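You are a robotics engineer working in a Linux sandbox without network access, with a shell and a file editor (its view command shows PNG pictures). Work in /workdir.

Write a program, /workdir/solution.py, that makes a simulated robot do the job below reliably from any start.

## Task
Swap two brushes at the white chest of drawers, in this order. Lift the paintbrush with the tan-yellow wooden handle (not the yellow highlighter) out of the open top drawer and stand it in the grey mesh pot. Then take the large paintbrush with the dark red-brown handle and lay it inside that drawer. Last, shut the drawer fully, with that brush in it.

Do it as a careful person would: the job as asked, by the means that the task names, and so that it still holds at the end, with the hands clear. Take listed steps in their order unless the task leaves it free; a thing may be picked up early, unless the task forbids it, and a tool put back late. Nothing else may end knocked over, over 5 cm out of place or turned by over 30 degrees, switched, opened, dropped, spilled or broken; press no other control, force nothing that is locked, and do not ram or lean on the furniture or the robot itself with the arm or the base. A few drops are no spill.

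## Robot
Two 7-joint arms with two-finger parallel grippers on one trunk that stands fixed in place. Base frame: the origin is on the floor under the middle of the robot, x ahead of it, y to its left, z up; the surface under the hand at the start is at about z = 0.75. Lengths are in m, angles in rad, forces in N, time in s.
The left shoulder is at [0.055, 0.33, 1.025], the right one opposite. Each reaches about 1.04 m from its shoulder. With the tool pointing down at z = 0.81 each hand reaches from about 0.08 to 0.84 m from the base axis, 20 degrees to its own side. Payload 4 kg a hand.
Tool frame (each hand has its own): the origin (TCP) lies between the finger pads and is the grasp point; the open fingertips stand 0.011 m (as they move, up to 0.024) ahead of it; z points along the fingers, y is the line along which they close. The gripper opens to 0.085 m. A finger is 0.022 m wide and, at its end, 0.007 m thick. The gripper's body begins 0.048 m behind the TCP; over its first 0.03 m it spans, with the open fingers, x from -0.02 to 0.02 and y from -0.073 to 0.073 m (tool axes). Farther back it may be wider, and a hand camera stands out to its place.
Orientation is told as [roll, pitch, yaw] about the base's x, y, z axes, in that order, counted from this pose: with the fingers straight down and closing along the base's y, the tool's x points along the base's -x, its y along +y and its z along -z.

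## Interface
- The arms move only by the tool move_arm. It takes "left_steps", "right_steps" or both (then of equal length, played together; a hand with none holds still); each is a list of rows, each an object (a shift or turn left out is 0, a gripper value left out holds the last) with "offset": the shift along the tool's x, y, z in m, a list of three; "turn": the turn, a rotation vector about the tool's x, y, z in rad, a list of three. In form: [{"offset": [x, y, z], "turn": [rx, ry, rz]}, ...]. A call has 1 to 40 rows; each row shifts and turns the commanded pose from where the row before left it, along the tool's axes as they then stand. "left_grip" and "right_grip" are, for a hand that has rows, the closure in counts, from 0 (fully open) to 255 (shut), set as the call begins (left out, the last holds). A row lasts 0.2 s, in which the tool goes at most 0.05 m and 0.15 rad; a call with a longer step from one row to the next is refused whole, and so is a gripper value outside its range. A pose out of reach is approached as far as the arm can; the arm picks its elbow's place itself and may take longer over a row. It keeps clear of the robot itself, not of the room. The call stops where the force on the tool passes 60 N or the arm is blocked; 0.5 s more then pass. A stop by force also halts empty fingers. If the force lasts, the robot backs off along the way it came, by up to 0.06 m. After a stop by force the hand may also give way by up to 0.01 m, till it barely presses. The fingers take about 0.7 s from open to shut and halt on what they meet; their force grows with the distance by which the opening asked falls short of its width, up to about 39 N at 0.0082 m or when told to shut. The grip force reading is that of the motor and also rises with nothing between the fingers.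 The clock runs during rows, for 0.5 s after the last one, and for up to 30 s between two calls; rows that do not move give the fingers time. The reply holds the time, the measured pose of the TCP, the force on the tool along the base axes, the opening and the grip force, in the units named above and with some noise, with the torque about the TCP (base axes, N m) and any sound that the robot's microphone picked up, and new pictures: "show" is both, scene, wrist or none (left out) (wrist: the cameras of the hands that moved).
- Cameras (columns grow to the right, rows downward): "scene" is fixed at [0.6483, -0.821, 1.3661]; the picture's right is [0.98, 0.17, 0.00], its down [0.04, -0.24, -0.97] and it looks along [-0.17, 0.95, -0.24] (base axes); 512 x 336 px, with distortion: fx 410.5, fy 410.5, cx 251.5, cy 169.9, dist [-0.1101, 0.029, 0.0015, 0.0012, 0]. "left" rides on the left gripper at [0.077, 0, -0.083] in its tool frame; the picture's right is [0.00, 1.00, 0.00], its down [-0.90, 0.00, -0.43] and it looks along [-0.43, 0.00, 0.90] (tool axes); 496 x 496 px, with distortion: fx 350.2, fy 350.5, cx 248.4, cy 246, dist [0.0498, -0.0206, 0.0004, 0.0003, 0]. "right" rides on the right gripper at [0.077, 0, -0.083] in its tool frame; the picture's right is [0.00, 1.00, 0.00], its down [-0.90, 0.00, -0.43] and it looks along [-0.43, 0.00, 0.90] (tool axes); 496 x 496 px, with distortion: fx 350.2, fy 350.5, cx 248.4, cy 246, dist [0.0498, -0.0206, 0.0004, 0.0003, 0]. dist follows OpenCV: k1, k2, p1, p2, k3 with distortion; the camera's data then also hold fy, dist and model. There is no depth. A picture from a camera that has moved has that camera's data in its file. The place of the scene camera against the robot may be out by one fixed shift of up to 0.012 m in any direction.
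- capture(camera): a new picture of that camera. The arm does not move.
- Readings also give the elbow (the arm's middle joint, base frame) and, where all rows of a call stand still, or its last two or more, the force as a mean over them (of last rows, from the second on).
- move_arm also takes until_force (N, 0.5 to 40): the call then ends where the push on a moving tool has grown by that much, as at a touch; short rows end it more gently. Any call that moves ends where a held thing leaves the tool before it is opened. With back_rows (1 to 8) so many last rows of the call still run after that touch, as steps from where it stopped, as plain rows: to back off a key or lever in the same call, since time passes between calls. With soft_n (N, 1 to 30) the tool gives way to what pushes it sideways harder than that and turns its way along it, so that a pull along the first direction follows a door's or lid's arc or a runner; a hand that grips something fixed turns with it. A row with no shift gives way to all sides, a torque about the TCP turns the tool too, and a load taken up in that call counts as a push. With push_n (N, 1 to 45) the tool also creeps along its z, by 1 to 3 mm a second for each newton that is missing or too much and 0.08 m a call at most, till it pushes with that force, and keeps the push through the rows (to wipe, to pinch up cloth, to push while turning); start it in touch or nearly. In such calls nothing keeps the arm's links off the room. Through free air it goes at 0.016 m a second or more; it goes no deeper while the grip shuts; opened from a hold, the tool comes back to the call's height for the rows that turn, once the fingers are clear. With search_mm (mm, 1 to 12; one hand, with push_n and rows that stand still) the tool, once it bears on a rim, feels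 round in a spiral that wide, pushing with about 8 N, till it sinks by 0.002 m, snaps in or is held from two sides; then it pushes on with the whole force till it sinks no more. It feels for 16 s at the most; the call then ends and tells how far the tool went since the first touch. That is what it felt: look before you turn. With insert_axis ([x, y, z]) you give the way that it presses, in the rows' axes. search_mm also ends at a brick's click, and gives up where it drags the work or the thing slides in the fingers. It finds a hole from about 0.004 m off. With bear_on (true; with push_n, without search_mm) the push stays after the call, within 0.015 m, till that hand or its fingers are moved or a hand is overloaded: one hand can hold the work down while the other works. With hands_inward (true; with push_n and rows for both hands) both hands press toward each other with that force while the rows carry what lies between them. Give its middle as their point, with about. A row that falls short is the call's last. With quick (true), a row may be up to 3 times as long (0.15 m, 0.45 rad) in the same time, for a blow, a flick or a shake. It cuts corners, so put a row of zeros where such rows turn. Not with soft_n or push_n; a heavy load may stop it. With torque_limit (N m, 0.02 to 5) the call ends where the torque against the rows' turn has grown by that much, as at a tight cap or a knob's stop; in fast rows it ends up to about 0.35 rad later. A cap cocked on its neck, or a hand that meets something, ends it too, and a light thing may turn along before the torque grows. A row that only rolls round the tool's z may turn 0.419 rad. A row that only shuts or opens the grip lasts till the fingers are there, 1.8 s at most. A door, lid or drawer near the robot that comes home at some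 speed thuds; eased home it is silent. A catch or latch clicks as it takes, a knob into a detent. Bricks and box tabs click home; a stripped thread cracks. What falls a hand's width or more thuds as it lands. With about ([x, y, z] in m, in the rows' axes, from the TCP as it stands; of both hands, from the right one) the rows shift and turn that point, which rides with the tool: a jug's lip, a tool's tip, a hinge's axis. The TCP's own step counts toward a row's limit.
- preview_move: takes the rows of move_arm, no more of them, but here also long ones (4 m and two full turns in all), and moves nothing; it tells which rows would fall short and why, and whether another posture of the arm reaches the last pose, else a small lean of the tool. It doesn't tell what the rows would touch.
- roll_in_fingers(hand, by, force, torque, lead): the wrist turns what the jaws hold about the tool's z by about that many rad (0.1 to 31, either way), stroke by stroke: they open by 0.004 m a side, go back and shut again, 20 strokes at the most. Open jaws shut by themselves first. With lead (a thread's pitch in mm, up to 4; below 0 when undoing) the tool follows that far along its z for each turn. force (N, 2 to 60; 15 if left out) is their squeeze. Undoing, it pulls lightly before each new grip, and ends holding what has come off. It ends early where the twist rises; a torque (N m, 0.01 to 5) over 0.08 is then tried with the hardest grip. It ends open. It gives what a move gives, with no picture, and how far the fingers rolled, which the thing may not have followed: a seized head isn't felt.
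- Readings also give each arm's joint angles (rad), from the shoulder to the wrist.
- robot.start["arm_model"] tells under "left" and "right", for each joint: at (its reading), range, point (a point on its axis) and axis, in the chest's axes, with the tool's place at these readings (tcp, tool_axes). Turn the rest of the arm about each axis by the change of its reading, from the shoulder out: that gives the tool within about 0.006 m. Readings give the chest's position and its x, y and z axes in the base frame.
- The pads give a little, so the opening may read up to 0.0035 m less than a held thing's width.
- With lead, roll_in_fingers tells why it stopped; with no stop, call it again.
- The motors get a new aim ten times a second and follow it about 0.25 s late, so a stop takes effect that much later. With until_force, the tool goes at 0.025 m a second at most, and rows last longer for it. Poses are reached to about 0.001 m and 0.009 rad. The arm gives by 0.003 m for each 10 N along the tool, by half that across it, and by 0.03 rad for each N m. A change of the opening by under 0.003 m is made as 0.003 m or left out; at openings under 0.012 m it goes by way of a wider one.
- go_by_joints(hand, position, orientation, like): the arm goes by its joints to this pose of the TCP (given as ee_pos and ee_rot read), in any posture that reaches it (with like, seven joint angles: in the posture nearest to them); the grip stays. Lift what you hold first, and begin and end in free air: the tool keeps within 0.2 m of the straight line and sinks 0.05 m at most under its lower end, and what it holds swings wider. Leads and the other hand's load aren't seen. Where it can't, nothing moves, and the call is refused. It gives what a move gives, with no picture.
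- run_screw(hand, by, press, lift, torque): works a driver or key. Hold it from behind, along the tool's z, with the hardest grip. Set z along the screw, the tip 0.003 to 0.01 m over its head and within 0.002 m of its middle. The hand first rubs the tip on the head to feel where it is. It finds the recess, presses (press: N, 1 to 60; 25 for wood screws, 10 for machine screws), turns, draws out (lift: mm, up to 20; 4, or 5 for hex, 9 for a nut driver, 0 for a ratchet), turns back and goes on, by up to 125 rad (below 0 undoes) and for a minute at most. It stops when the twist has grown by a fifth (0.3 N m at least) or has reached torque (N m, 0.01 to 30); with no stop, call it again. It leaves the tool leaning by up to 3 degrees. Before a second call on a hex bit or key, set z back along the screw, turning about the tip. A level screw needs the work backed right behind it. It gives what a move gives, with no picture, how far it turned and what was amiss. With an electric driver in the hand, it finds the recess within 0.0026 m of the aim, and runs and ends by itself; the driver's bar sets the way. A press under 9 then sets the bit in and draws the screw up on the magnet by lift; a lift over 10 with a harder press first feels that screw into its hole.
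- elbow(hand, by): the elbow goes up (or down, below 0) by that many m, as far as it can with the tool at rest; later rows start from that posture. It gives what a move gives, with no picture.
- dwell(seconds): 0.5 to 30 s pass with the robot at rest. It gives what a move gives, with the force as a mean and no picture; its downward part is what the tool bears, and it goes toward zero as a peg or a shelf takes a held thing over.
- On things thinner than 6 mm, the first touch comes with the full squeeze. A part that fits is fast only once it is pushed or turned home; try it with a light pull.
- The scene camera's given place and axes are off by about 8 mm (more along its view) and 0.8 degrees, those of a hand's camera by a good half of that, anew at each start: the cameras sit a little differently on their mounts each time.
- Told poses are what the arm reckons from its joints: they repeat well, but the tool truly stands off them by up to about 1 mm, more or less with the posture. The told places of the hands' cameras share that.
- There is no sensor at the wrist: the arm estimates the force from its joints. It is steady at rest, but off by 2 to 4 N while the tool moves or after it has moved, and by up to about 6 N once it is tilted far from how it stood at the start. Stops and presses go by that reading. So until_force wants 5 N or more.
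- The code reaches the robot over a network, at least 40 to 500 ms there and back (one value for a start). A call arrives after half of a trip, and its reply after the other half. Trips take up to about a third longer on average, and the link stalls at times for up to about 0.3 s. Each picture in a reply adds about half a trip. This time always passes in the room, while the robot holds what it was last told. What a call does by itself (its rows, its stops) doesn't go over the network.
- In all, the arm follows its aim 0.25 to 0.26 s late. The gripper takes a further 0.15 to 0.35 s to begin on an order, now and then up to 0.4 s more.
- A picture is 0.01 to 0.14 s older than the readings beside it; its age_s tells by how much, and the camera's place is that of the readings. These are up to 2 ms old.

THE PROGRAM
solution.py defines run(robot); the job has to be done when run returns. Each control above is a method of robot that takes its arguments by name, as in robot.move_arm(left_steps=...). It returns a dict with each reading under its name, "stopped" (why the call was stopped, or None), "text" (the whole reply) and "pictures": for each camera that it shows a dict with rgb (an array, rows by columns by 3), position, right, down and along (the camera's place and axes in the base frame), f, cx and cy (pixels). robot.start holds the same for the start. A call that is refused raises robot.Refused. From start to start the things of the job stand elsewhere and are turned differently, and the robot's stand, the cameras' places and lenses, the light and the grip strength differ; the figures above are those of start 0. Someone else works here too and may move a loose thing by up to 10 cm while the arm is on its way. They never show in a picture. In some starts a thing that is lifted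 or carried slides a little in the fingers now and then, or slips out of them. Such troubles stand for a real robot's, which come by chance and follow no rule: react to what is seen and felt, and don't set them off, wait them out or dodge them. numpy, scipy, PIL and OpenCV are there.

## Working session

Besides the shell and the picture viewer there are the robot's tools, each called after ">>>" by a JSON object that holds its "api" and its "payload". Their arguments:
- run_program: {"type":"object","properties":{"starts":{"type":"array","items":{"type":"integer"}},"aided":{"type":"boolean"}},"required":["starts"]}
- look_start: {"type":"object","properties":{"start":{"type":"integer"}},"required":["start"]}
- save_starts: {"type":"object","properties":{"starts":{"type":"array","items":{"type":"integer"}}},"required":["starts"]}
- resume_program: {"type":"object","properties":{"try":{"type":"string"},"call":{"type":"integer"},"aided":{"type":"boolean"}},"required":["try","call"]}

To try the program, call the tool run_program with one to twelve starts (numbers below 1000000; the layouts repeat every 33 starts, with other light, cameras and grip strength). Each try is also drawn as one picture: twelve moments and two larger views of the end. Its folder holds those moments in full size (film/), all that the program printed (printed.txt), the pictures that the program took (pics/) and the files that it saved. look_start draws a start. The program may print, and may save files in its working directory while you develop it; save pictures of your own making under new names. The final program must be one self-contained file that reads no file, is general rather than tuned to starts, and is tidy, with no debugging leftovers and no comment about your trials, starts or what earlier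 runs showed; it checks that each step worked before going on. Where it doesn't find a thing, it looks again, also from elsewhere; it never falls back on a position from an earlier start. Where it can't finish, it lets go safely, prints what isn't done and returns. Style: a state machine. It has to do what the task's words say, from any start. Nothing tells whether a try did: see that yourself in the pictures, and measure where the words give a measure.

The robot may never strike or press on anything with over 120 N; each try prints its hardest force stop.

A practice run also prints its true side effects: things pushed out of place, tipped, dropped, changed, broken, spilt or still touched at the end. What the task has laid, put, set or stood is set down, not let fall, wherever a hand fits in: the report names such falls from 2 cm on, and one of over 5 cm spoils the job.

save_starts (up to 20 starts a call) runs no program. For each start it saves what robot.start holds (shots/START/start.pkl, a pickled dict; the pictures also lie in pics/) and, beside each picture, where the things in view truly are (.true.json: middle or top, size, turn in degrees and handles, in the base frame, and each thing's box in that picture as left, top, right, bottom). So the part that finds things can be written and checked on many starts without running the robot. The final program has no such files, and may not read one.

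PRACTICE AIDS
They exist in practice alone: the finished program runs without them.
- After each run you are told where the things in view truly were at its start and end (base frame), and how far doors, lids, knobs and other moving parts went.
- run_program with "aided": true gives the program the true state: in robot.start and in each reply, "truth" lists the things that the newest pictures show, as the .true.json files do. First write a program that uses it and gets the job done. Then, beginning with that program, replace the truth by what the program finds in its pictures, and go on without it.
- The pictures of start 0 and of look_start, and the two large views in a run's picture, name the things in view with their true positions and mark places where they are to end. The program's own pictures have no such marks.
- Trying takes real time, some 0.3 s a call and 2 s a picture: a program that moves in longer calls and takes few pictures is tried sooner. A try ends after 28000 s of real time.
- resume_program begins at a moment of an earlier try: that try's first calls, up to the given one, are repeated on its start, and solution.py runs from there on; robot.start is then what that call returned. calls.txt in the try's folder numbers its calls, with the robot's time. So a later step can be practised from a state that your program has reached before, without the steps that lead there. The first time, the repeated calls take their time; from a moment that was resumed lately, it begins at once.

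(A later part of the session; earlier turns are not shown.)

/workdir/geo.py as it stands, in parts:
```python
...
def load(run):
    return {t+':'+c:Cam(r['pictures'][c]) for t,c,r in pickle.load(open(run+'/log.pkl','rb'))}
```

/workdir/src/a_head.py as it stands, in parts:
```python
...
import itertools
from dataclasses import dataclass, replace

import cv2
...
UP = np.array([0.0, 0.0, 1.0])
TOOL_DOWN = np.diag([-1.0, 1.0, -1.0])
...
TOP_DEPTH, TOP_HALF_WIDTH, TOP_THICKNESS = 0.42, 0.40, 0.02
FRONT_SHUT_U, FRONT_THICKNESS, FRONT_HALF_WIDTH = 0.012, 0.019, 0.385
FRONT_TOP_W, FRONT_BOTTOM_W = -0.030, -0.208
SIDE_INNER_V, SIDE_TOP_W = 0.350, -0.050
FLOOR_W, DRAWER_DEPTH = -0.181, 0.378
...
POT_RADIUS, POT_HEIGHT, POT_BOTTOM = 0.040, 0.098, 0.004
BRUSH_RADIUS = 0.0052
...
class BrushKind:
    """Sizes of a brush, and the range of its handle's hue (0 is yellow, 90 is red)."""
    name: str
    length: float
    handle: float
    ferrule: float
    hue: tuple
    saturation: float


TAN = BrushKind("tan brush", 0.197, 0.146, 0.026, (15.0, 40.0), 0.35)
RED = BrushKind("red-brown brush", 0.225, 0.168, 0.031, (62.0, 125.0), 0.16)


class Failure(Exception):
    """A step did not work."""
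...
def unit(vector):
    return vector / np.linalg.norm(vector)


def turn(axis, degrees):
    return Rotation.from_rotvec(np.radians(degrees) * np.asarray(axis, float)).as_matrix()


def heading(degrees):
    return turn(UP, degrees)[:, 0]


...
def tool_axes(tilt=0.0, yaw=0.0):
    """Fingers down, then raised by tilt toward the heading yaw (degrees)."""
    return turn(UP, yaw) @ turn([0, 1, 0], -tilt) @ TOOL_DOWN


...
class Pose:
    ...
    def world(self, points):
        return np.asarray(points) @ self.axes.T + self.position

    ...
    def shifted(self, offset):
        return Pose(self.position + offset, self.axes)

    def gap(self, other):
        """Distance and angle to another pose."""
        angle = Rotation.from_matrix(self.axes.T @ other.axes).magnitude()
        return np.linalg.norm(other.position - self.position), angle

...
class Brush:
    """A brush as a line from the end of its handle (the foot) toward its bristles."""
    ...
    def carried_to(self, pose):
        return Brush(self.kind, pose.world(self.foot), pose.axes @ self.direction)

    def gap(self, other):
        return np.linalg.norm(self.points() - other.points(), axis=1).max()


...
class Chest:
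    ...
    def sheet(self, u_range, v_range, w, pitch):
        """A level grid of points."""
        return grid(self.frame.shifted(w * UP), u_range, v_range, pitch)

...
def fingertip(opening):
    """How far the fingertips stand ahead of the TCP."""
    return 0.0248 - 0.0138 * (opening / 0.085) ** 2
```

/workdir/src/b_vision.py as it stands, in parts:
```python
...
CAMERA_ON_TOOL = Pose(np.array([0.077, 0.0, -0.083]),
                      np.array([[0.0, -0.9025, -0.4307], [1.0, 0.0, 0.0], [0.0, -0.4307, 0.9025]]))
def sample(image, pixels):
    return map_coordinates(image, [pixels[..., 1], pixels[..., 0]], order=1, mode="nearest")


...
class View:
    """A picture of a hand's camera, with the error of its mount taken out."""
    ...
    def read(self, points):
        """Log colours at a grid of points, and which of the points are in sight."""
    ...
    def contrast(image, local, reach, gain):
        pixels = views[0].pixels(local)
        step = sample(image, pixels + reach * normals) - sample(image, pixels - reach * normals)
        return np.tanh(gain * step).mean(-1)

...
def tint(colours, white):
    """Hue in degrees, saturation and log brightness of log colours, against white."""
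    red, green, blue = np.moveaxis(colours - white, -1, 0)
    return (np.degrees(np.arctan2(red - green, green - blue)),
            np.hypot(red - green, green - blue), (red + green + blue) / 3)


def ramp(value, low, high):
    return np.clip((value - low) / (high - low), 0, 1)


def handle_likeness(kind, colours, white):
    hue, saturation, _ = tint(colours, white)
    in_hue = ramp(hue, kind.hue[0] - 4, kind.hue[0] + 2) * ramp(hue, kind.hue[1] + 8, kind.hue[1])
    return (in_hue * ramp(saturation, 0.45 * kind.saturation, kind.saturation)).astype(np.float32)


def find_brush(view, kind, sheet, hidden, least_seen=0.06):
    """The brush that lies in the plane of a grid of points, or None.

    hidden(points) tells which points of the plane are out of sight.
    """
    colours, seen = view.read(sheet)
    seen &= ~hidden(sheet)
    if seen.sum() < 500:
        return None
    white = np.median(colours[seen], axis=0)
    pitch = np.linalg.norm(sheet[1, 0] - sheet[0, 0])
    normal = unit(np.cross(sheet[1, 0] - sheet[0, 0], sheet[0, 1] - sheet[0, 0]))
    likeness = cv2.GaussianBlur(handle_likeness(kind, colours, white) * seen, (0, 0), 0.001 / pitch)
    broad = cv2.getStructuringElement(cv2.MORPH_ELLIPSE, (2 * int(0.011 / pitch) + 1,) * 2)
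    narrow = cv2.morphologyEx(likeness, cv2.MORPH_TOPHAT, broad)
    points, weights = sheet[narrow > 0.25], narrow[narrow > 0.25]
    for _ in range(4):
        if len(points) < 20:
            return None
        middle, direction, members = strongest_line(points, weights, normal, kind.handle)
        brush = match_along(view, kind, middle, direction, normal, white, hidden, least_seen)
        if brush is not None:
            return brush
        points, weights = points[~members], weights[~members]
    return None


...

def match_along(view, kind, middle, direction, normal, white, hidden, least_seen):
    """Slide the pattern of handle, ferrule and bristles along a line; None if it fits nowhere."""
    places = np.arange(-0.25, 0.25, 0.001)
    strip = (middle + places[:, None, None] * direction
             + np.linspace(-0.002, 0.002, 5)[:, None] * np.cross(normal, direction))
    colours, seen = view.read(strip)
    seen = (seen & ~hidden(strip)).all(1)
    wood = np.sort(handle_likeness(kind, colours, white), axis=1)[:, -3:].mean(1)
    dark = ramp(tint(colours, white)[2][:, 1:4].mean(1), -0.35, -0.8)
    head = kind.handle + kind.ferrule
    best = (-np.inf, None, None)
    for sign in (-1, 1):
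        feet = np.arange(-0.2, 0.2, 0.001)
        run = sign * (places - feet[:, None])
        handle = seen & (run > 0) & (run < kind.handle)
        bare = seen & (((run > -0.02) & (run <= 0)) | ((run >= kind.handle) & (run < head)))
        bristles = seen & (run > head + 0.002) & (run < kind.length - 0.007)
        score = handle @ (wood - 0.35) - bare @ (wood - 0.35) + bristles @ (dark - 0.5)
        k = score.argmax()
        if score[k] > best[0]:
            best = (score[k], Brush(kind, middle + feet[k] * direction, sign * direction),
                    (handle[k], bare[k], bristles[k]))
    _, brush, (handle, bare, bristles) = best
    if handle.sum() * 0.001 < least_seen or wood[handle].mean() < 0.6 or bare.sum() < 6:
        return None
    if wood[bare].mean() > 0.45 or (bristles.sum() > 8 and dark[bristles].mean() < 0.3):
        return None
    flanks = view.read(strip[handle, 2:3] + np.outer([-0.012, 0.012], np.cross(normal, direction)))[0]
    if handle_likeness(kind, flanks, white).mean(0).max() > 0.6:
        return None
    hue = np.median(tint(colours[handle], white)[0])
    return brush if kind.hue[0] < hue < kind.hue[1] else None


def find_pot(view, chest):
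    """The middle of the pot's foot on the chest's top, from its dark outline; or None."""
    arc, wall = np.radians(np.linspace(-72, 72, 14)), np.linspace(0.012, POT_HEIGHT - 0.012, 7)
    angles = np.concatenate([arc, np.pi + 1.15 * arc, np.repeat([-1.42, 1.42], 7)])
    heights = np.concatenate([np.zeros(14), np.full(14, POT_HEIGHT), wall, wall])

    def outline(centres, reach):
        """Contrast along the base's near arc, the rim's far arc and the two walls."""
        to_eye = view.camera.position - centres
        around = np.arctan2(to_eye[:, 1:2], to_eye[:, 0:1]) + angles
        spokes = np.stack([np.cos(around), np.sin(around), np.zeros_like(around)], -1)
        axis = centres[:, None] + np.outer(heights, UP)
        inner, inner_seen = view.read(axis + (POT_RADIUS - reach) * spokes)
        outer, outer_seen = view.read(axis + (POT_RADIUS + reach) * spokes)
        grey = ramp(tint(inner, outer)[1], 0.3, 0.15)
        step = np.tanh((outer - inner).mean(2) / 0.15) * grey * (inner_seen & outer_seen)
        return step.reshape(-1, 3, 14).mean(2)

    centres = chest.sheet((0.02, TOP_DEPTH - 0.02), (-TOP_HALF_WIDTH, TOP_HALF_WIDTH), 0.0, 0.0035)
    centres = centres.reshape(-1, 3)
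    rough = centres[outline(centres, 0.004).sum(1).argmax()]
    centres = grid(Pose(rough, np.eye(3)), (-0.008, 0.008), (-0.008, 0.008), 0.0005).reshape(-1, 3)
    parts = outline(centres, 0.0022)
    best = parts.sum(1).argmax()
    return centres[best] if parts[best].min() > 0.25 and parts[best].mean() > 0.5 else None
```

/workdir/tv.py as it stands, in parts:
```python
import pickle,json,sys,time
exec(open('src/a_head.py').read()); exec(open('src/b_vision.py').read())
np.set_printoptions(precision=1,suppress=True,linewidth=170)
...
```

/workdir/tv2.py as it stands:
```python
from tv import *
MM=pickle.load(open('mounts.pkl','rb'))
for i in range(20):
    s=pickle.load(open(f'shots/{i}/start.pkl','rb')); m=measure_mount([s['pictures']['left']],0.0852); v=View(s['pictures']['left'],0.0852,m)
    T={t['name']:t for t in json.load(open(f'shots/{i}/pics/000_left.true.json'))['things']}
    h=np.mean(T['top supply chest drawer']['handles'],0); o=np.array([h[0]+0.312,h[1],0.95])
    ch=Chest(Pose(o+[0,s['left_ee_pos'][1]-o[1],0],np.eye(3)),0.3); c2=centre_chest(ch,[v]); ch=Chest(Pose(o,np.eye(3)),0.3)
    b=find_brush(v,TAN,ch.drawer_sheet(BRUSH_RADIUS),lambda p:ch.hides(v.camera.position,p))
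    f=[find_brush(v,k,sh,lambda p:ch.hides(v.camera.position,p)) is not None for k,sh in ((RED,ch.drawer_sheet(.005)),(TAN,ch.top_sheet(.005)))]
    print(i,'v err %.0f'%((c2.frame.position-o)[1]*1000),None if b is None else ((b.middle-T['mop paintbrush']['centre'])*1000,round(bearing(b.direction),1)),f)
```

```bash
cd /workdir; python3 - <<'E'
s=open('src/a_head.py').read()
s=s.replace('''    """Sizes of a brush, and the range of its handle's hue (0 is yellow, 90 is red)."""
    name: str
    length: float
    handle: float
    ferrule: float
    hue: tuple
    saturation: float


TAN = BrushKind("tan brush", 0.197, 0.146, 0.026, (15.0, 40.0), 0.35)
RED = BrushKind("red-brown brush", 0.225, 0.168, 0.031, (62.0, 125.0), 0.16)
''','''    """A brush's sizes, its handle's colour, and how far from its foot it is best held."""
    name: str
    length: float
    handle: float
    ferrule: float
    hues: tuple          # degrees, 0 yellow and 90 red: impossible, possible, typical twice, impossible
    saturation: float
    lightest: float      # log brightness against the white of the chest
    hold: float


TAN = BrushKind("tan brush", 0.197, 0.146, 0.026, (4, 10, 17, 40, 48), 0.35, 0.6, 0.135)
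RED = BrushKind("red-brown brush", 0.225, 0.168, 0.031, (50, 58, 66, 125, 140), 0.16, -0.1, 0.125)
''')
s=s.replace("from dataclasses import dataclass, replace\n","from collections import Counter\nfrom dataclasses import dataclass, replace\nfrom enum import Enum\n")
open('src/a_head.py','w').write(s)
s=open('src/b_vision.py').read()
old=s[s.index("def handle_likeness("):s.index("def find_brush(")]
new='''def handle_likeness(kind, colours, white):
    """How much each colour is that of the brush's handle (0 to 1)."""
    hue, saturation, brightness = tint(colours, white)
    return (np.interp(hue, kind.hues, (0, 0.6, 1, 1, 0))
            * ramp(saturation, 0.45 * kind.saturation, kind.saturation)
            * ramp(brightness, kind.lightest, kind.lightest - 0.3)).astype(np.float32)


'''
s=s.replace(old,new)
s=s.replace("def find_brush(view, kind, sheet, hidden, least_seen=0.06):","def find_brush(view, kind, sheet, hidden, least_seen):")
s=s.replace('''    hidden(points) tells which points of the plane are out of sight.
''','''    hidden(points) tells which points of the plane are out of sight; least_seen is
    the length of handle that has to show.
''')
old=s[s.index("def match_along("):s.index("def find_pot(")]
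new='''def match_along(view, kind, middle, direction, normal, white, hidden, least_seen):
    """Slide the pattern of handle, ferrule and bristles along a line; None if it fits nowhere."""
    places, feet = np.arange(-0.25, 0.25, 0.001), np.arange(-0.2, 0.2, 0.001)
    offsets = [-0.013, -0.008, -0.002, -0.001, 0.0, 0.001, 0.002, 0.008, 0.013]
    strip = middle + places[:, None, None] * direction + np.outer(offsets, np.cross(normal, direction))
    colours, seen = view.read(strip)
    seen = (seen & ~hidden(strip))[:, 2:7].all(1)
    likeness, brightness = handle_likeness(kind, colours, white), colours.mean(2)
    wood = np.sort(likeness[:, 2:7], axis=1)[:, -3:].mean(1)
    dark = ramp(brightness[:, [0, 1, 7, 8]].max(1) - brightness[:, 3:6].mean(1), 0.2, 0.6)
    head = kind.handle + kind.ferrule
    best = (-np.inf, None, None)
    for sign in (-1, 1):
        run = sign * (places - feet[:, None])
        handle = seen & (run > 0) & (run < kind.handle)
        bare = seen & (((run > -0.02) & (run <= 0)) | ((run >= kind.handle) & (run < head)))
        bristles = seen & (run > head + 0.002) & (run < kind.length - 0.007)
        score = handle @ (wood - 0.3) - bare @ (wood - 0.3) + bristles @ (dark - 0.5)
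        k = score.argmax()
        if score[k] > best[0]:
            best = (score[k], Brush(kind, middle + feet[k] * direction, sign * direction),
                    (handle[k], bare[k], bristles[k]))
    _, brush, (handle, bare, bristles) = best
    if handle.sum() * 0.001 < least_seen or bare.sum() < 6:
        return None
    core, beside = wood[handle].mean(), likeness[handle].mean(0)
    slim = beside[[1, 7]].min() < 0.5 * core and beside[[0, 8]].max() < 0.75
    ends = wood[bare].mean() < 0.6 * core and (bristles.sum() < 8 or dark[bristles].mean() > 0.3)
    return brush if core > 0.5 and slim and ends else None


def triangulate(sightings):
    """The brush in space, from two pairs of an eye and the brush as it appears on a plane."""
    kind = sightings[0][1].kind
    normals = [unit(np.cross(brush.foot - eye, brush.direction)) for eye, brush in sightings]
    direction = unit(np.cross(*normals))
    direction *= np.sign(direction @ sightings[0][1].direction)
    middles = []
    for (eye, brush), (other_eye, _), normal in zip(sightings, sightings[::-1], normals[::-1]):
        ray = brush.at(kind.handle / 2) - eye
        middles.append(eye + ray * ((other_eye - eye) @ normal) / (ray @ normal))
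    if np.linalg.norm(middles[0] - middles[1]) > 0.02:
        return None
    return Brush(kind, np.mean(middles, 0) - kind.handle / 2 * direction, direction)


def find_standing_brush(views, kind, pot):
    """The brush that stands on the pot's bottom and leans on its rim, or None."""
    around = np.array([heading(angle) for angle in range(0, 360, 6)])
    feet = pot + POT_BOTTOM * UP + np.vstack([radius * around[::2] for radius in (0.034, 0.022, 0.01)])
    rests = pot + POT_HEIGHT * UP + (POT_RADIUS - BRUSH_RADIUS - 0.002) * around
    feet, rests = np.repeat(feet, len(rests), 0), np.tile(rests, (len(feet), 1))
    directions = (rests - feet) / np.linalg.norm(rests - feet, axis=1, keepdims=True)
    points = feet[:, None] + np.linspace(0.04, kind.handle - 0.004, 24)[:, None] * directions[:, None]
    shares = []
    for view in views:
        colours, seen = view.read(points)
        surroundings = view.read(pot + 0.07 * around[None])[0][0]
        likeness = handle_likeness(replace(kind, saturation=0.2), colours, np.median(surroundings, 0))
        shares.append((likeness * seen).mean(1))
    best = np.sum(shares, 0).argmax()
    return Brush(kind, feet[best], directions[best]) if np.array(shares)[:, best].min() > 0.45 else None


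class Clutter:
    """Where things lie on a level white surface, told by their local contrast."""

    def __init__(self, view, sheet, hidden):
        colours, seen = view.read(sheet)
        self.origin = sheet[0, 0]
        self.steps = np.array([sheet[0, 1] - sheet[0, 0], sheet[1, 0] - sheet[0, 0]])
        self.pitch = np.linalg.norm(self.steps[0])
        levels = np.clip(colours * 45, 0, 255).astype(np.uint8)
        ground = cv2.medianBlur(levels, 2 * int(0.025 / self.pitch) + 1) / 45
        _, saturation, brightness = tint(cv2.GaussianBlur(colours, (0, 0), 1.0), ground)
        self.map = np.maximum(ramp(saturation, 0.07, 0.2), ramp(np.abs(brightness), 0.12, 0.4))
        self.map[~seen | hidden(sheet)] = 0.3

    def at(self, points, blur):
        cells = (points - self.origin) @ self.steps.T / self.pitch ** 2
        return sample(cv2.GaussianBlur(self.map, (0, 0), blur / self.pitch), cells)


'''
s=s.replace(old,new)
open('src/b_vision.py','w').write(s)
E
sed -i 's/lambda p:ch.hides(v.camera.position,p))/lambda p:ch.hides(v.camera.position,p),0.05)/g' tv.py tv2.py
cat > src/c_motion.py <<'E'

# ---------------------------------------------------------------- the hands and the room

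FULLY_OPEN, PINCH_OPENING, RELEASE_OPENING = 0.085, 0.021, 0.03
TOUCH_FORCE = 7.0
CAMERA_AIM = turn([0, 1, 0], -15.0) @ UP

# Postures that leave the wrist free to turn the way the job needs it.
HOME = {"left": (Pose(np.array([0.33, 0.25, 1.24]), tool_axes()),
                 [-0.2, 0.3, -1.0, 1.2, 0.3, 1.9, 2.6]),
        "right": (Pose(np.array([0.37, -0.335, 1.24]), tool_axes(6.0)),
                  [-0.6, 0.45, -1.3, 1.2, 0.4, 1.9, 2.5])}


class Hand:
    def __init__(self, robot, name):
        self.robot, self.name = robot, name
        self.mount_error = None
        self.update(robot.start)
        model = robot.start["arm_model"][name]
        shoulder, elbow, wrist = np.array(model["point"])[1::2]
        self.shoulder = robot.start["chest position"] + shoulder @ np.array(robot.start["chest axes"])
        self.arm_length = np.linalg.norm(elbow - shoulder) + np.linalg.norm(wrist - elbow)
        self.hand_length = np.linalg.norm(model["tcp"] - wrist)

    def update(self, reply):
        rotation = Rotation.from_euler("xyz", reply[f"{self.name}_ee_rot"]).as_matrix()
        self.pose = Pose(np.array(reply[f"{self.name}_ee_pos"], float), rotation @ TOOL_DOWN)
        self.opening = reply[f"{self.name}_opening"]
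        self.stopped = reply["stopped"]
        self.heard = str(reply.get("heard", ""))

    def rows(self, poses, step, swing):
        rows, last = [], self.pose
        for goal in poses:
            for pose in last.path(goal, step, swing):
                rows.append({"offset": last.local(pose.position).tolist(),
                             "turn": Rotation.from_matrix(last.axes.T @ pose.axes).as_rotvec().tolist()})
                last = pose
        return rows

    def is_near(self, pose):
        """Whether the wrist of this pose lies within the arm's length."""
        wrist = pose.position - self.hand_length * pose.axes[:, 2]
        return np.linalg.norm(wrist - self.shoulder) < self.arm_length - 0.012

    def reaches(self, poses):
        if not all(self.is_near(pose) for pose in poses):
            return False
        try:
            reply = self.robot.preview_move(**{f"{self.name}_steps": self.rows(poses, 0.5, 1.0)})
        except self.robot.Refused:
            return False
        return f"{self.name} hand would fall short" not in reply

    def send(self, rows, **options):
        for first in range(0, len(rows), 40):
            self.update(self.robot.move_arm(**{f"{self.name}_steps": rows[first:first + 40]}, **options))
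            if self.stopped:
                return

    def move(self, poses, step=0.03, swing=0.1):
        """Go through the poses in free air; it is a failure not to arrive."""
        self.send(self.rows(poses, step, swing))
        distance, angle = self.pose.gap(poses[-1])
        if self.stopped or distance > 0.008 or angle > 0.06:
            raise Failure(self.stopped or f"the {self.name} hand fell short by {distance:.3f} m")

    def feel(self, poses, step, force=TOUCH_FORCE):
        """Go slowly through the poses until something is touched; True if it was."""
        self.send(self.rows(poses, step, 0.04), until_force=force)
        return bool(self.stopped)

    def grip(self, opening):
        if opening == 0 or abs(opening - self.opening) > 0.003:
            self.send([{}], **{f"{self.name}_grip": round(255 * (1 - opening / FULLY_OPEN))})

    def go_home(self):
        pose, joints = HOME[self.name]
        orientation = Rotation.from_matrix(pose.axes @ TOOL_DOWN).as_euler("xyz")
        try:
            self.update(self.robot.go_by_joints(hand=self.name, position=pose.position.tolist(),
                                                orientation=orientation.tolist(), like=joints))
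        except self.robot.Refused:
            self.move([pose])

    def picture(self):
        return self.robot.capture(camera=self.name)["pictures"][self.name]

    def look(self):
        return View(self.picture(), self.opening, self.mount_error)


def camera_pose(target, axes, distance):
    """The hand's pose that puts the target into the open part of its camera's picture."""
    return Pose(target - axes @ (distance * CAMERA_AIM + CAMERA_ON_TOOL.position), axes)


def box_points(x_range, y_range, z_range):
    ticks = [np.linspace(low, high, 2 + int((high - low) / 0.016)) for low, high in (x_range, y_range, z_range)]
    return np.array(list(itertools.product(*ticks)))


def hand_body():
    """Points on the gripper, its cameras and the wrist, in the tool's frame."""
    ring = np.array([heading(angle) for angle in range(0, 360, 24)])
    wrist = [(0.04 if z > -0.2 else 0.046) * ring + z * UP for z in np.arange(-0.085, -0.36, -0.018)]
    return np.vstack(wrist + [box_points((-0.02, 0.02), (-0.07, 0.07), (-0.078, -0.055)),
                              box_points((-0.02, 0.02), (-0.05, 0.05), (-0.05, -0.025)),
                              box_points((0.064, 0.099), (-0.016, 0.016), (-0.113, -0.078)),
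                              box_points((0.04, 0.082), (-0.046, 0.046), (-0.172, -0.128)),
                              box_points((-0.055, -0.03), (-0.019, 0.019), (-0.121, -0.078))])


def finger_points(opening):
    finger = box_points((-0.011, 0.011), (opening / 2, opening / 2 + 0.008), (-0.02, fingertip(opening)))
    return np.vstack([finger, finger * [1, -1, 1]])


HAND_BODY = hand_body()


class Room:
    """The solids that the hand and its load have to keep clear of."""

    def __init__(self, chest):
        self.chest = chest
        self.pot = None
        self.standing = None

    def boxes(self):
        outer, inner = self.chest.outer_u, self.chest.inner_u
        back = inner + DRAWER_DEPTH
        return np.array([
            [(0.0, -TOP_HALF_WIDTH, -TOP_THICKNESS), (TOP_DEPTH, TOP_HALF_WIDTH, 0.0)],
            [(outer, -FRONT_HALF_WIDTH, FRONT_BOTTOM_W), (inner, FRONT_HALF_WIDTH, FRONT_TOP_W)],
            [(inner, -FRONT_HALF_WIDTH, FRONT_BOTTOM_W), (back, FRONT_HALF_WIDTH, FLOOR_W)],
            [(inner, -FRONT_HALF_WIDTH, FLOOR_W), (back, -SIDE_INNER_V, SIDE_TOP_W)],
            [(inner, SIDE_INNER_V, FLOOR_W), (back, FRONT_HALF_WIDTH, SIDE_TOP_W)],
            [(back, -TOP_HALF_WIDTH, -1.0), (TOP_DEPTH, TOP_HALF_WIDTH, 0.0)],
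            [(TOP_DEPTH, -1.0, -1.0), (1.0, 1.0, 1.0)]])

    def clearance(self, points):
        local = self.chest.frame.local(points)
        distances = [np.linalg.norm(np.maximum(np.maximum(low - local, local - high), 0), axis=1)
                     for low, high in self.boxes()]
        if self.pot is not None:
            offset = points - self.pot
            distances.append(np.hypot(np.maximum(np.hypot(offset[:, 0], offset[:, 1]) - POT_RADIUS, 0),
                                      np.maximum(offset[:, 2] - POT_HEIGHT, 0)))
        if self.standing is not None:
            brush = self.standing
            nearest = brush.at(np.clip((points - brush.foot) @ brush.direction, 0, brush.kind.length))
            distances.append(np.linalg.norm(points - nearest, axis=1) - 2 * BRUSH_RADIUS)
        return np.min(distances, 0)

    def is_free(self, poses, opening, load=None, margin=0.0):
        """Whether the hand, with a brush given in its own frame, can pass through the poses."""
        parts = [(HAND_BODY, 0.009), (finger_points(opening), 0.004)]
        if load is not None:
            parts.append((load.points(), BRUSH_RADIUS + 0.005))
        points = np.vstack([part for part, _ in parts])
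        needed = np.concatenate([np.full(len(part), room + margin) for part, room in parts])
        path = poses[:1] + [pose for a, b in zip(poses, poses[1:]) for pose in a.path(b, 0.02, 0.12)]
        return all((self.clearance(pose.world(points)) >= needed).all() for pose in path)

    def way_out(self, contact, opening, load=None):
        """Poses that lead from a pose on the top or in the drawer up into free air, or None."""
        chest = self.chest
        rise = chest.at(0, 0, 0.07)[2] - contact.position[2]
        slides = [0.0, -0.02, -0.04, 0.02, -0.07, -0.1]
        if load is not None:
            middle_u = chest.frame.local(load.carried_to(contact).middle)[0]
            slides = list((chest.inner_u / 2 - middle_u) * np.array([1.0, 0.6, 0.0]))
        for slant in (-contact.axes[:, 2] / -contact.axes[2, 2], UP):
            start, raised = contact.shifted(0.012 * slant), contact.shifted(0.045 * slant)
            if not self.is_free([start, raised], opening, load):
                continue
            if rise < 0.1:
                return [raised]
            for slide in slides:
                slid = raised.shifted(slide * chest.frame.axes[:, 0])
                poses = [raised, slid, slid.shifted((rise - 0.045) * UP)]
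                if self.is_free(poses, opening, load):
                    return poses
        return None

    def routes(self, start, goal, opening, load=None):
        """Free ways from one pose to another: straight, over the top, or round a point over the drawer."""
        side = np.clip(self.chest.frame.local((start.position + goal.position) / 2)[1], -0.15, 0.05)
        hub = self.chest.at(-0.17, side, 0.16)
        level = max(start.position[2], goal.position[2])
        ways = [[goal]]
        for height in (level, level + 0.05):
            ways.append([pose.shifted((height - pose.position[2]) * UP) for pose in (start, goal)] + [goal])
        ways.append([Pose(hub, start.axes), Pose(hub, goal.axes), goal])
        rotation = Rotation.from_matrix(start.axes.T @ goal.axes).as_rotvec()
        for twist in (360, -360):
            ways.append([Pose(hub, start.axes @ Rotation.from_rotvec(share * rotation).as_matrix()
                              @ turn(UP, share * twist)) for share in np.linspace(0, 1, 7)] + [goal])
        for way in ways:
            first = start.path(way[0], 0.02, 0.12)[0]
            if self.is_free([first] + way, opening, load):
                yield way


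def grasp_pose(brush, hold, side, lean, roll):
    """The pose that pinches a lying brush, with the fingertips down to what it lies on."""
    closing = side * unit(np.cross(brush.direction, UP))
    along = -side * brush.direction
    axes = np.column_stack([along, -closing, np.cross(along, -closing)])
    axes = turn(brush.direction, roll) @ turn(closing, lean) @ axes
    lowest = (finger_points(PINCH_OPENING) @ axes[2]).min()
    depth = (BRUSH_RADIUS + lowest) / axes[2, 2]
    return Pose(brush.at(hold) - depth * axes[:, 2], axes)


def carrying_pose(load, goal, fingers_toward):
    """The hand's pose that brings its load to the goal, with the closing line level."""
    closing = np.array([0.0, 1.0, 0.0])
    in_hand = np.column_stack([load.direction, closing, np.cross(load.direction, closing)])
    level = unit(np.cross(goal.direction, UP))
    options = [np.column_stack([goal.direction, across, np.cross(goal.direction, across)]) @ in_hand.T
               for across in (level, -level)]
    axes = max(options, key=lambda option: option[:, 2] @ fingers_toward)
    return Pose(goal.foot - axes @ load.foot, axes)

E
python3 - <<'E'
exec(open('/workdir/src/a_head.py').read()); exec(open('/workdir/src/b_vision.py').read()); exec(open('/workdir/src/c_motion.py').read())
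np.set_printoptions(precision=4,suppress=True)
b=Brush(TAN,np.array([.41,.3,.774]),np.array([1.,0,0]))
for a in ((1,0,0),(-1,0,0),(1,15,0),(1,0,5)):
    p=grasp_pose(b,.135,*a); print(a,p.position,p.axes[:,0],p.axes[:,2],np.linalg.det(p.axes))
print(len(HAND_BODY),CAMERA_AIM,tool_axes(30,0)[:,2])
E
cd /workdir; python3 tv.py 004_start0 004_start1 | grep -E 'mop|chest' | cut -c1-70; python3 tv2.py | awk '{printf "%s; ", $0}' | sed 's/array//g; s/np.float64//g'
```

```text
(1, 0, 0) [0.545  0.3    0.7928] [-1.  0.  0.] [ 0.  0. -1.] 1.0
(-1, 0, 0) [0.545  0.3    0.7928] [1. 0. 0.] [ 0.  0. -1.] 1.0
(1, 15, 0) [0.5394 0.3    0.7948] [-0.9659  0.     -0.2588] [ 0.2588  0.     -0.9659] 0.9999999999999998
(1, 0, 5) [0.545  0.2982 0.7943] [-1.  0.  0.] [ 0.      0.0872 -0.9962] 1.0000000000000004
680 [-0.2588  0.      0.9659] [ 0.5    0.    -0.866]
chest [618.2 343.1 951. ] -0.2 0.299 3.8571298122406006
   start left mopD [-4.3 -5.2  0.2] -2.5 | larD [-339.3  107.7 -179.8]
   v0 left mopD [-4.  -3.8  0.2] -2.2 | larD [-338.5  108.5 -179.8] 17
   v1 left mopD [-4.3 -2.4  0.2] -2.2 | larT [-3.4 -1.1  1.2] -90.0 | 
   v2 left mopD [-5.9 -0.7  0.2] -2.2 | larT [-3.1 -0.9  1.2] -90.2 | 
   m25 left mopD [-4.1 -1.1  0.2] -2.4 | larD [-257.8  326.2 -179.8] -
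   m10 left mopD [-3.8  0.3  0.2] -2.5 0.3s
   m04 left mopD [-1.7  0.4  0.2] -2.4 0.3s
   mt left mopD [-0.7  0.4  0.2] -2.5 0.3s
   mg left mopD [ 6.6 -0.1  0.2] -2.7 0.3s
   ml left mopD [-25.4   1.1 -38.8] 177.5 0.3s
   o2 right mopT [138.7 174.6 -99.8] 46.7 | larT [3.3 3.3 1.2] -88.8 |
   o4 right mopT [106.5 135.3 -80.8] -140.9 | larT [3.  3.1 1.2] -88.9
   p2 left mopT [161.2  11.6 -80.8] -176.3 | larT [-3.4  0.6  1.2] -90
   d3 left mopD [-321.7  190.7 -261.8] -177.6 | larT [-2.  -2.   1.2] 
chest [620.  195.3 951. ] -0.0 0.298 3.916302442550659
   start left mopD [-0.  -2.8  0.2] -2.4 | larT [1.6 0.2 1.2] -89.0 0.
   v0 left mopD [ 0.2 -2.6  0.2] -2.2 | larD [-336.4  110.3 -179.8] 17
   v1 left mopD [-0.9 -1.9  0.2] -2.4 0.4s
   v2 left mopD [-2.1 -1.8  0.2] -1.9 | larT [ 0.7 -0.9  1.2] -89.7 | 
   m25 left mopD [-1.1 -1.5  0.2] -2.2 | larD [-337.   110.2 -179.8] 1
   m10 left mopD [-2.1 -1.   0.2] -2.2 0.3s
   m04 left mopD [-5.7  0.1  0.2] -2.5 0.3s
   m04 left mopD [-0.5 -0.2  0.2] -2.6 0.3s
   mt left mopD [ 0.9 -0.2  0.2] -2.7 0.3s
   mg left mopD [ 6.6 -0.3  0.2] -2.5 0.3s
   ml left mopD [-22.2   0.2 -38.8] 177.6 0.3s
   o1 right mopT [ 237.4  285.2 -209.8] 48.3 | larT [3.4 5.3 1.2] -90.
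   o2 right mopT [ 189.4  229.3 -188.8] 47.4 | larT [3.5 6.2 1.2] -89.
   o3 right mopT [ 188.1  229.1 -188.8] 47.4 | larT [3.4 6.1 1.2] -90.
   o4 right mopT [4.7 1.5 1.2] 0.2 | larT [3.4 5.6 1.2] -90.0 | pot [4
   l14 left mopT [-2.7  1.3  1.2] 0.9 | larT [-0.4 -0.2  1.2] -89.2 0.
   d3 left mopD [-521.6  200.2 -179.8] -177.8 | larT [ 1.1 -0.6  1.2] 
0 v err -11 (([-5.3, -5.6, -0.8]), (-1.3)) [True, False]; 1 v err -5 (([ 0.5, -2.8, -0.8]), (-2.3)) [False, False]; 2 v err -2 (([-2.4, -1.1, -0.8]), (-2.3)) [True, False]; 3 v err -5 (([-5.1, -4.1, -0.8]), (-2.1)) [False, False]; 4 v err 10 (([ 1.7, -1.6, -0.8]), (-2.2)) [False, False]; 5 v err -1 (([-3. , -0.9, -0.8]), (-2.0)) [False, False]; 6 v err -8 (([-9. , -2.9, -0.8]), (-1.5)) [False, False]; 7 v err -1 (([-4. , -0. , -0.8]), (-2.3)) [False, False]; 8 v err -2 (([-4.1, -0.1, -0.8]), (-2.1)) [True, False]; 9 v err 1 (([-2.6,  1.8, -0.8]), (-1.8)) [False, False]; 10 v err -3 (([-5.2, -2.7, -0.8]), (-2.4)) [True, False]; 11 v err -0 (([-4.6,  0.2, -0.8]), (-2.2)) [True, False]; 12 v err 11 (([-1.1,  2. , -0.8]), (-2.1)) [False, False]; 13 v err -4 (([-6.2, -4.7, -0.8]), (-2.6)) [False, False]; 14 v err -4 (([-3.9, -1.7, -0.8]), (-2.3)) [True, False]; 15 v err -4 (([ 0.7,  0.1, -0.8]), (-2.0)) [False, False]; 16 v err -1 (([ 2.7,  2.2, -0.8]), (-1.8)) [False, False]; 17 v err -1 (([-0.6, -0.5, -0.8]), (-1.9)) [True, False]; 18 v err -2 (([-1. , -3.6, -0.8]), (-2.4)) [True, False]; 19 v err -5 (([ 2. , -3.9, -0.8]), (-1.9)) [False, False]; 
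```

```bash
cd /workdir && ls && wc -l src/* && cat src/a_head.py
```

```text
cal.py
col.py
dbg.py
exp
geo.py
m2.py
mont.py
mounts.pkl
pics
runs
shots
solution.py
src
start0
tab.py
tv.py
tv2.py
v
vis.py
vl.py
  188 src/a_head.py
  350 src/b_vision.py
  227 src/c_motion.py
  765 total
"""Swap two brushes at the white chest of drawers, then shut the drawer.

The left hand does the work. The right hand only lends its camera, to see how a
brush sits in the left fingers and where the pot stands. Every place is measured
in pictures or by touch; the constants below are sizes of the hand and the things.
"""
import itertools
from collections import Counter
from dataclasses import dataclass, replace
from enum import Enum

import cv2
import numpy as np
from scipy.ndimage import map_coordinates
from scipy.optimize import minimize
from scipy.spatial.transform import Rotation

UP = np.array([0.0, 0.0, 1.0])
TOOL_DOWN = np.diag([-1.0, 1.0, -1.0])

# The chest, from the middle of its top's front edge: u into it, v to the left, w up.
TOP_DEPTH, TOP_HALF_WIDTH, TOP_THICKNESS = 0.42, 0.40, 0.02
FRONT_SHUT_U, FRONT_THICKNESS, FRONT_HALF_WIDTH = 0.012, 0.019, 0.385
FRONT_TOP_W, FRONT_BOTTOM_W = -0.030, -0.208
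SIDE_INNER_V, SIDE_TOP_W = 0.350, -0.050
FLOOR_W, DRAWER_DEPTH = -0.181, 0.378
KNOB_AHEAD, KNOB_V, KNOB_W = 0.022, 0.201, -0.119

POT_RADIUS, POT_HEIGHT, POT_BOTTOM = 0.040, 0.098, 0.004
BRUSH_RADIUS = 0.0052


@dataclass(frozen=True)
class BrushKind:
    """A brush's sizes, its handle's colour, and how far from its foot it is best held."""
    name: str
    length: float
    handle: float
    ferrule: float
    hues: tuple          # degrees, 0 yellow and 90 red: impossible, possible, typical twice, impossible
    saturation: float
    lightest: float      # log brightness against the white of the chest
    hold: float


TAN = BrushKind("tan brush", 0.197, 0.146, 0.026, (4, 10, 17, 40, 48), 0.35, 0.6, 0.135)
RED = BrushKind("red-brown brush", 0.225, 0.168, 0.031, (50, 58, 66, 125, 140), 0.16, -0.1, 0.125)


class Failure(Exception):
    """A step did not work."""


# ---------------------------------------------------------------- geometry

def unit(vector):
    return vector / np.linalg.norm(vector)


def turn(axis, degrees):
    return Rotation.from_rotvec(np.radians(degrees) * np.asarray(axis, float)).as_matrix()


def heading(degrees):
    return turn(UP, degrees)[:, 0]


def bearing(vector):
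    return np.degrees(np.arctan2(vector[1], vector[0]))


def tool_axes(tilt=0.0, yaw=0.0):
    """Fingers down, then raised by tilt toward the heading yaw (degrees)."""
    return turn(UP, yaw) @ turn([0, 1, 0], -tilt) @ TOOL_DOWN


@dataclass(frozen=True)
class Pose:
    position: np.ndarray
    axes: np.ndarray

    def world(self, points):
        return np.asarray(points) @ self.axes.T + self.position

    def local(self, points):
        return (np.asarray(points) - self.position) @ self.axes

    def shifted(self, offset):
        return Pose(self.position + offset, self.axes)

    def gap(self, other):
        """Distance and angle to another pose."""
        angle = Rotation.from_matrix(self.axes.T @ other.axes).magnitude()
        return np.linalg.norm(other.position - self.position), angle

    def path(self, other, step, swing):
        """Evenly spaced poses after this one, ending at the other."""
        distance, angle = self.gap(other)
        count = int(max(1, np.ceil(distance / step), np.ceil(angle / swing)))
        rotation = Rotation.from_matrix(self.axes.T @ other.axes).as_rotvec()
        return [Pose(self.position + share * (other.position - self.position),
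                     self.axes @ Rotation.from_rotvec(share * rotation).as_matrix())
                for share in np.arange(1, count + 1) / count]


@dataclass(frozen=True)
class Brush:
    """A brush as a line from the end of its handle (the foot) toward its bristles."""
    kind: BrushKind
    foot: np.ndarray
    direction: np.ndarray

    def at(self, distance):
        return self.foot + np.multiply.outer(distance, self.direction)

    @property
    def middle(self):
        return self.at(self.kind.length / 2)

    def points(self):
        return self.at(np.linspace(0, self.kind.length, 16))

    def seen_from(self, pose):
        return Brush(self.kind, pose.local(self.foot), self.direction @ pose.axes)

    def carried_to(self, pose):
        return Brush(self.kind, pose.world(self.foot), pose.axes @ self.direction)

    def gap(self, other):
        return np.linalg.norm(self.points() - other.points(), axis=1).max()


@dataclass(frozen=True)
class Chest:
    frame: Pose
    opening: float

    @property
    def yaw(self):
        return bearing(self.frame.axes[:, 0])

    @property
    def outer_u(self):
        return FRONT_SHUT_U - self.opening

    @property
    def inner_u(self):
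        return self.outer_u + FRONT_THICKNESS

    def at(self, u, v, w):
        return self.frame.world([u, v, w])

    def sheet(self, u_range, v_range, w, pitch):
        """A level grid of points."""
        return grid(self.frame.shifted(w * UP), u_range, v_range, pitch)

    def drawer_sheet(self, rise=0.0, pitch=0.0015):
        return self.sheet((self.inner_u, self.inner_u + DRAWER_DEPTH),
                          (-SIDE_INNER_V, SIDE_INNER_V), FLOOR_W + rise, pitch)

    def top_sheet(self, rise=0.0, pitch=0.0015):
        return self.sheet((-0.03, TOP_DEPTH), (-TOP_HALF_WIDTH, TOP_HALF_WIDTH), rise, pitch)

    def hides(self, eye, points):
        """Which of the points the top, the drawer's front or its sides hide from the eye."""
        eye, points = self.frame.local(eye), self.frame.local(points)

        def crossing(w):
            share = min(w - eye[2], 0.0) / np.minimum(points[..., 2] - eye[2], -1e-6)
            return eye + share[..., None] * (points - eye)

        hidden = (crossing(-TOP_THICKNESS)[..., 0] > -0.003) | (crossing(0.0)[..., 0] > -0.003)
        hidden |= crossing(FRONT_TOP_W)[..., 0] < self.inner_u + 0.003
        hidden |= np.abs(crossing(SIDE_TOP_W)[..., 1]) > SIDE_INNER_V
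        return hidden & (points[..., 2] < SIDE_TOP_W)


def grid(plane, first_range, second_range, pitch):
    """Points in the plane of a pose's first two axes; rows run along the first."""
    first, second = np.meshgrid(np.arange(*first_range, pitch), np.arange(*second_range, pitch),
                                indexing="ij")
    return plane.world(np.stack([first, second, np.zeros_like(first)], -1))


def fingertip(opening):
    """How far the fingertips stand ahead of the TCP."""
    return 0.0248 - 0.0138 * (opening / 0.085) ** 2
```

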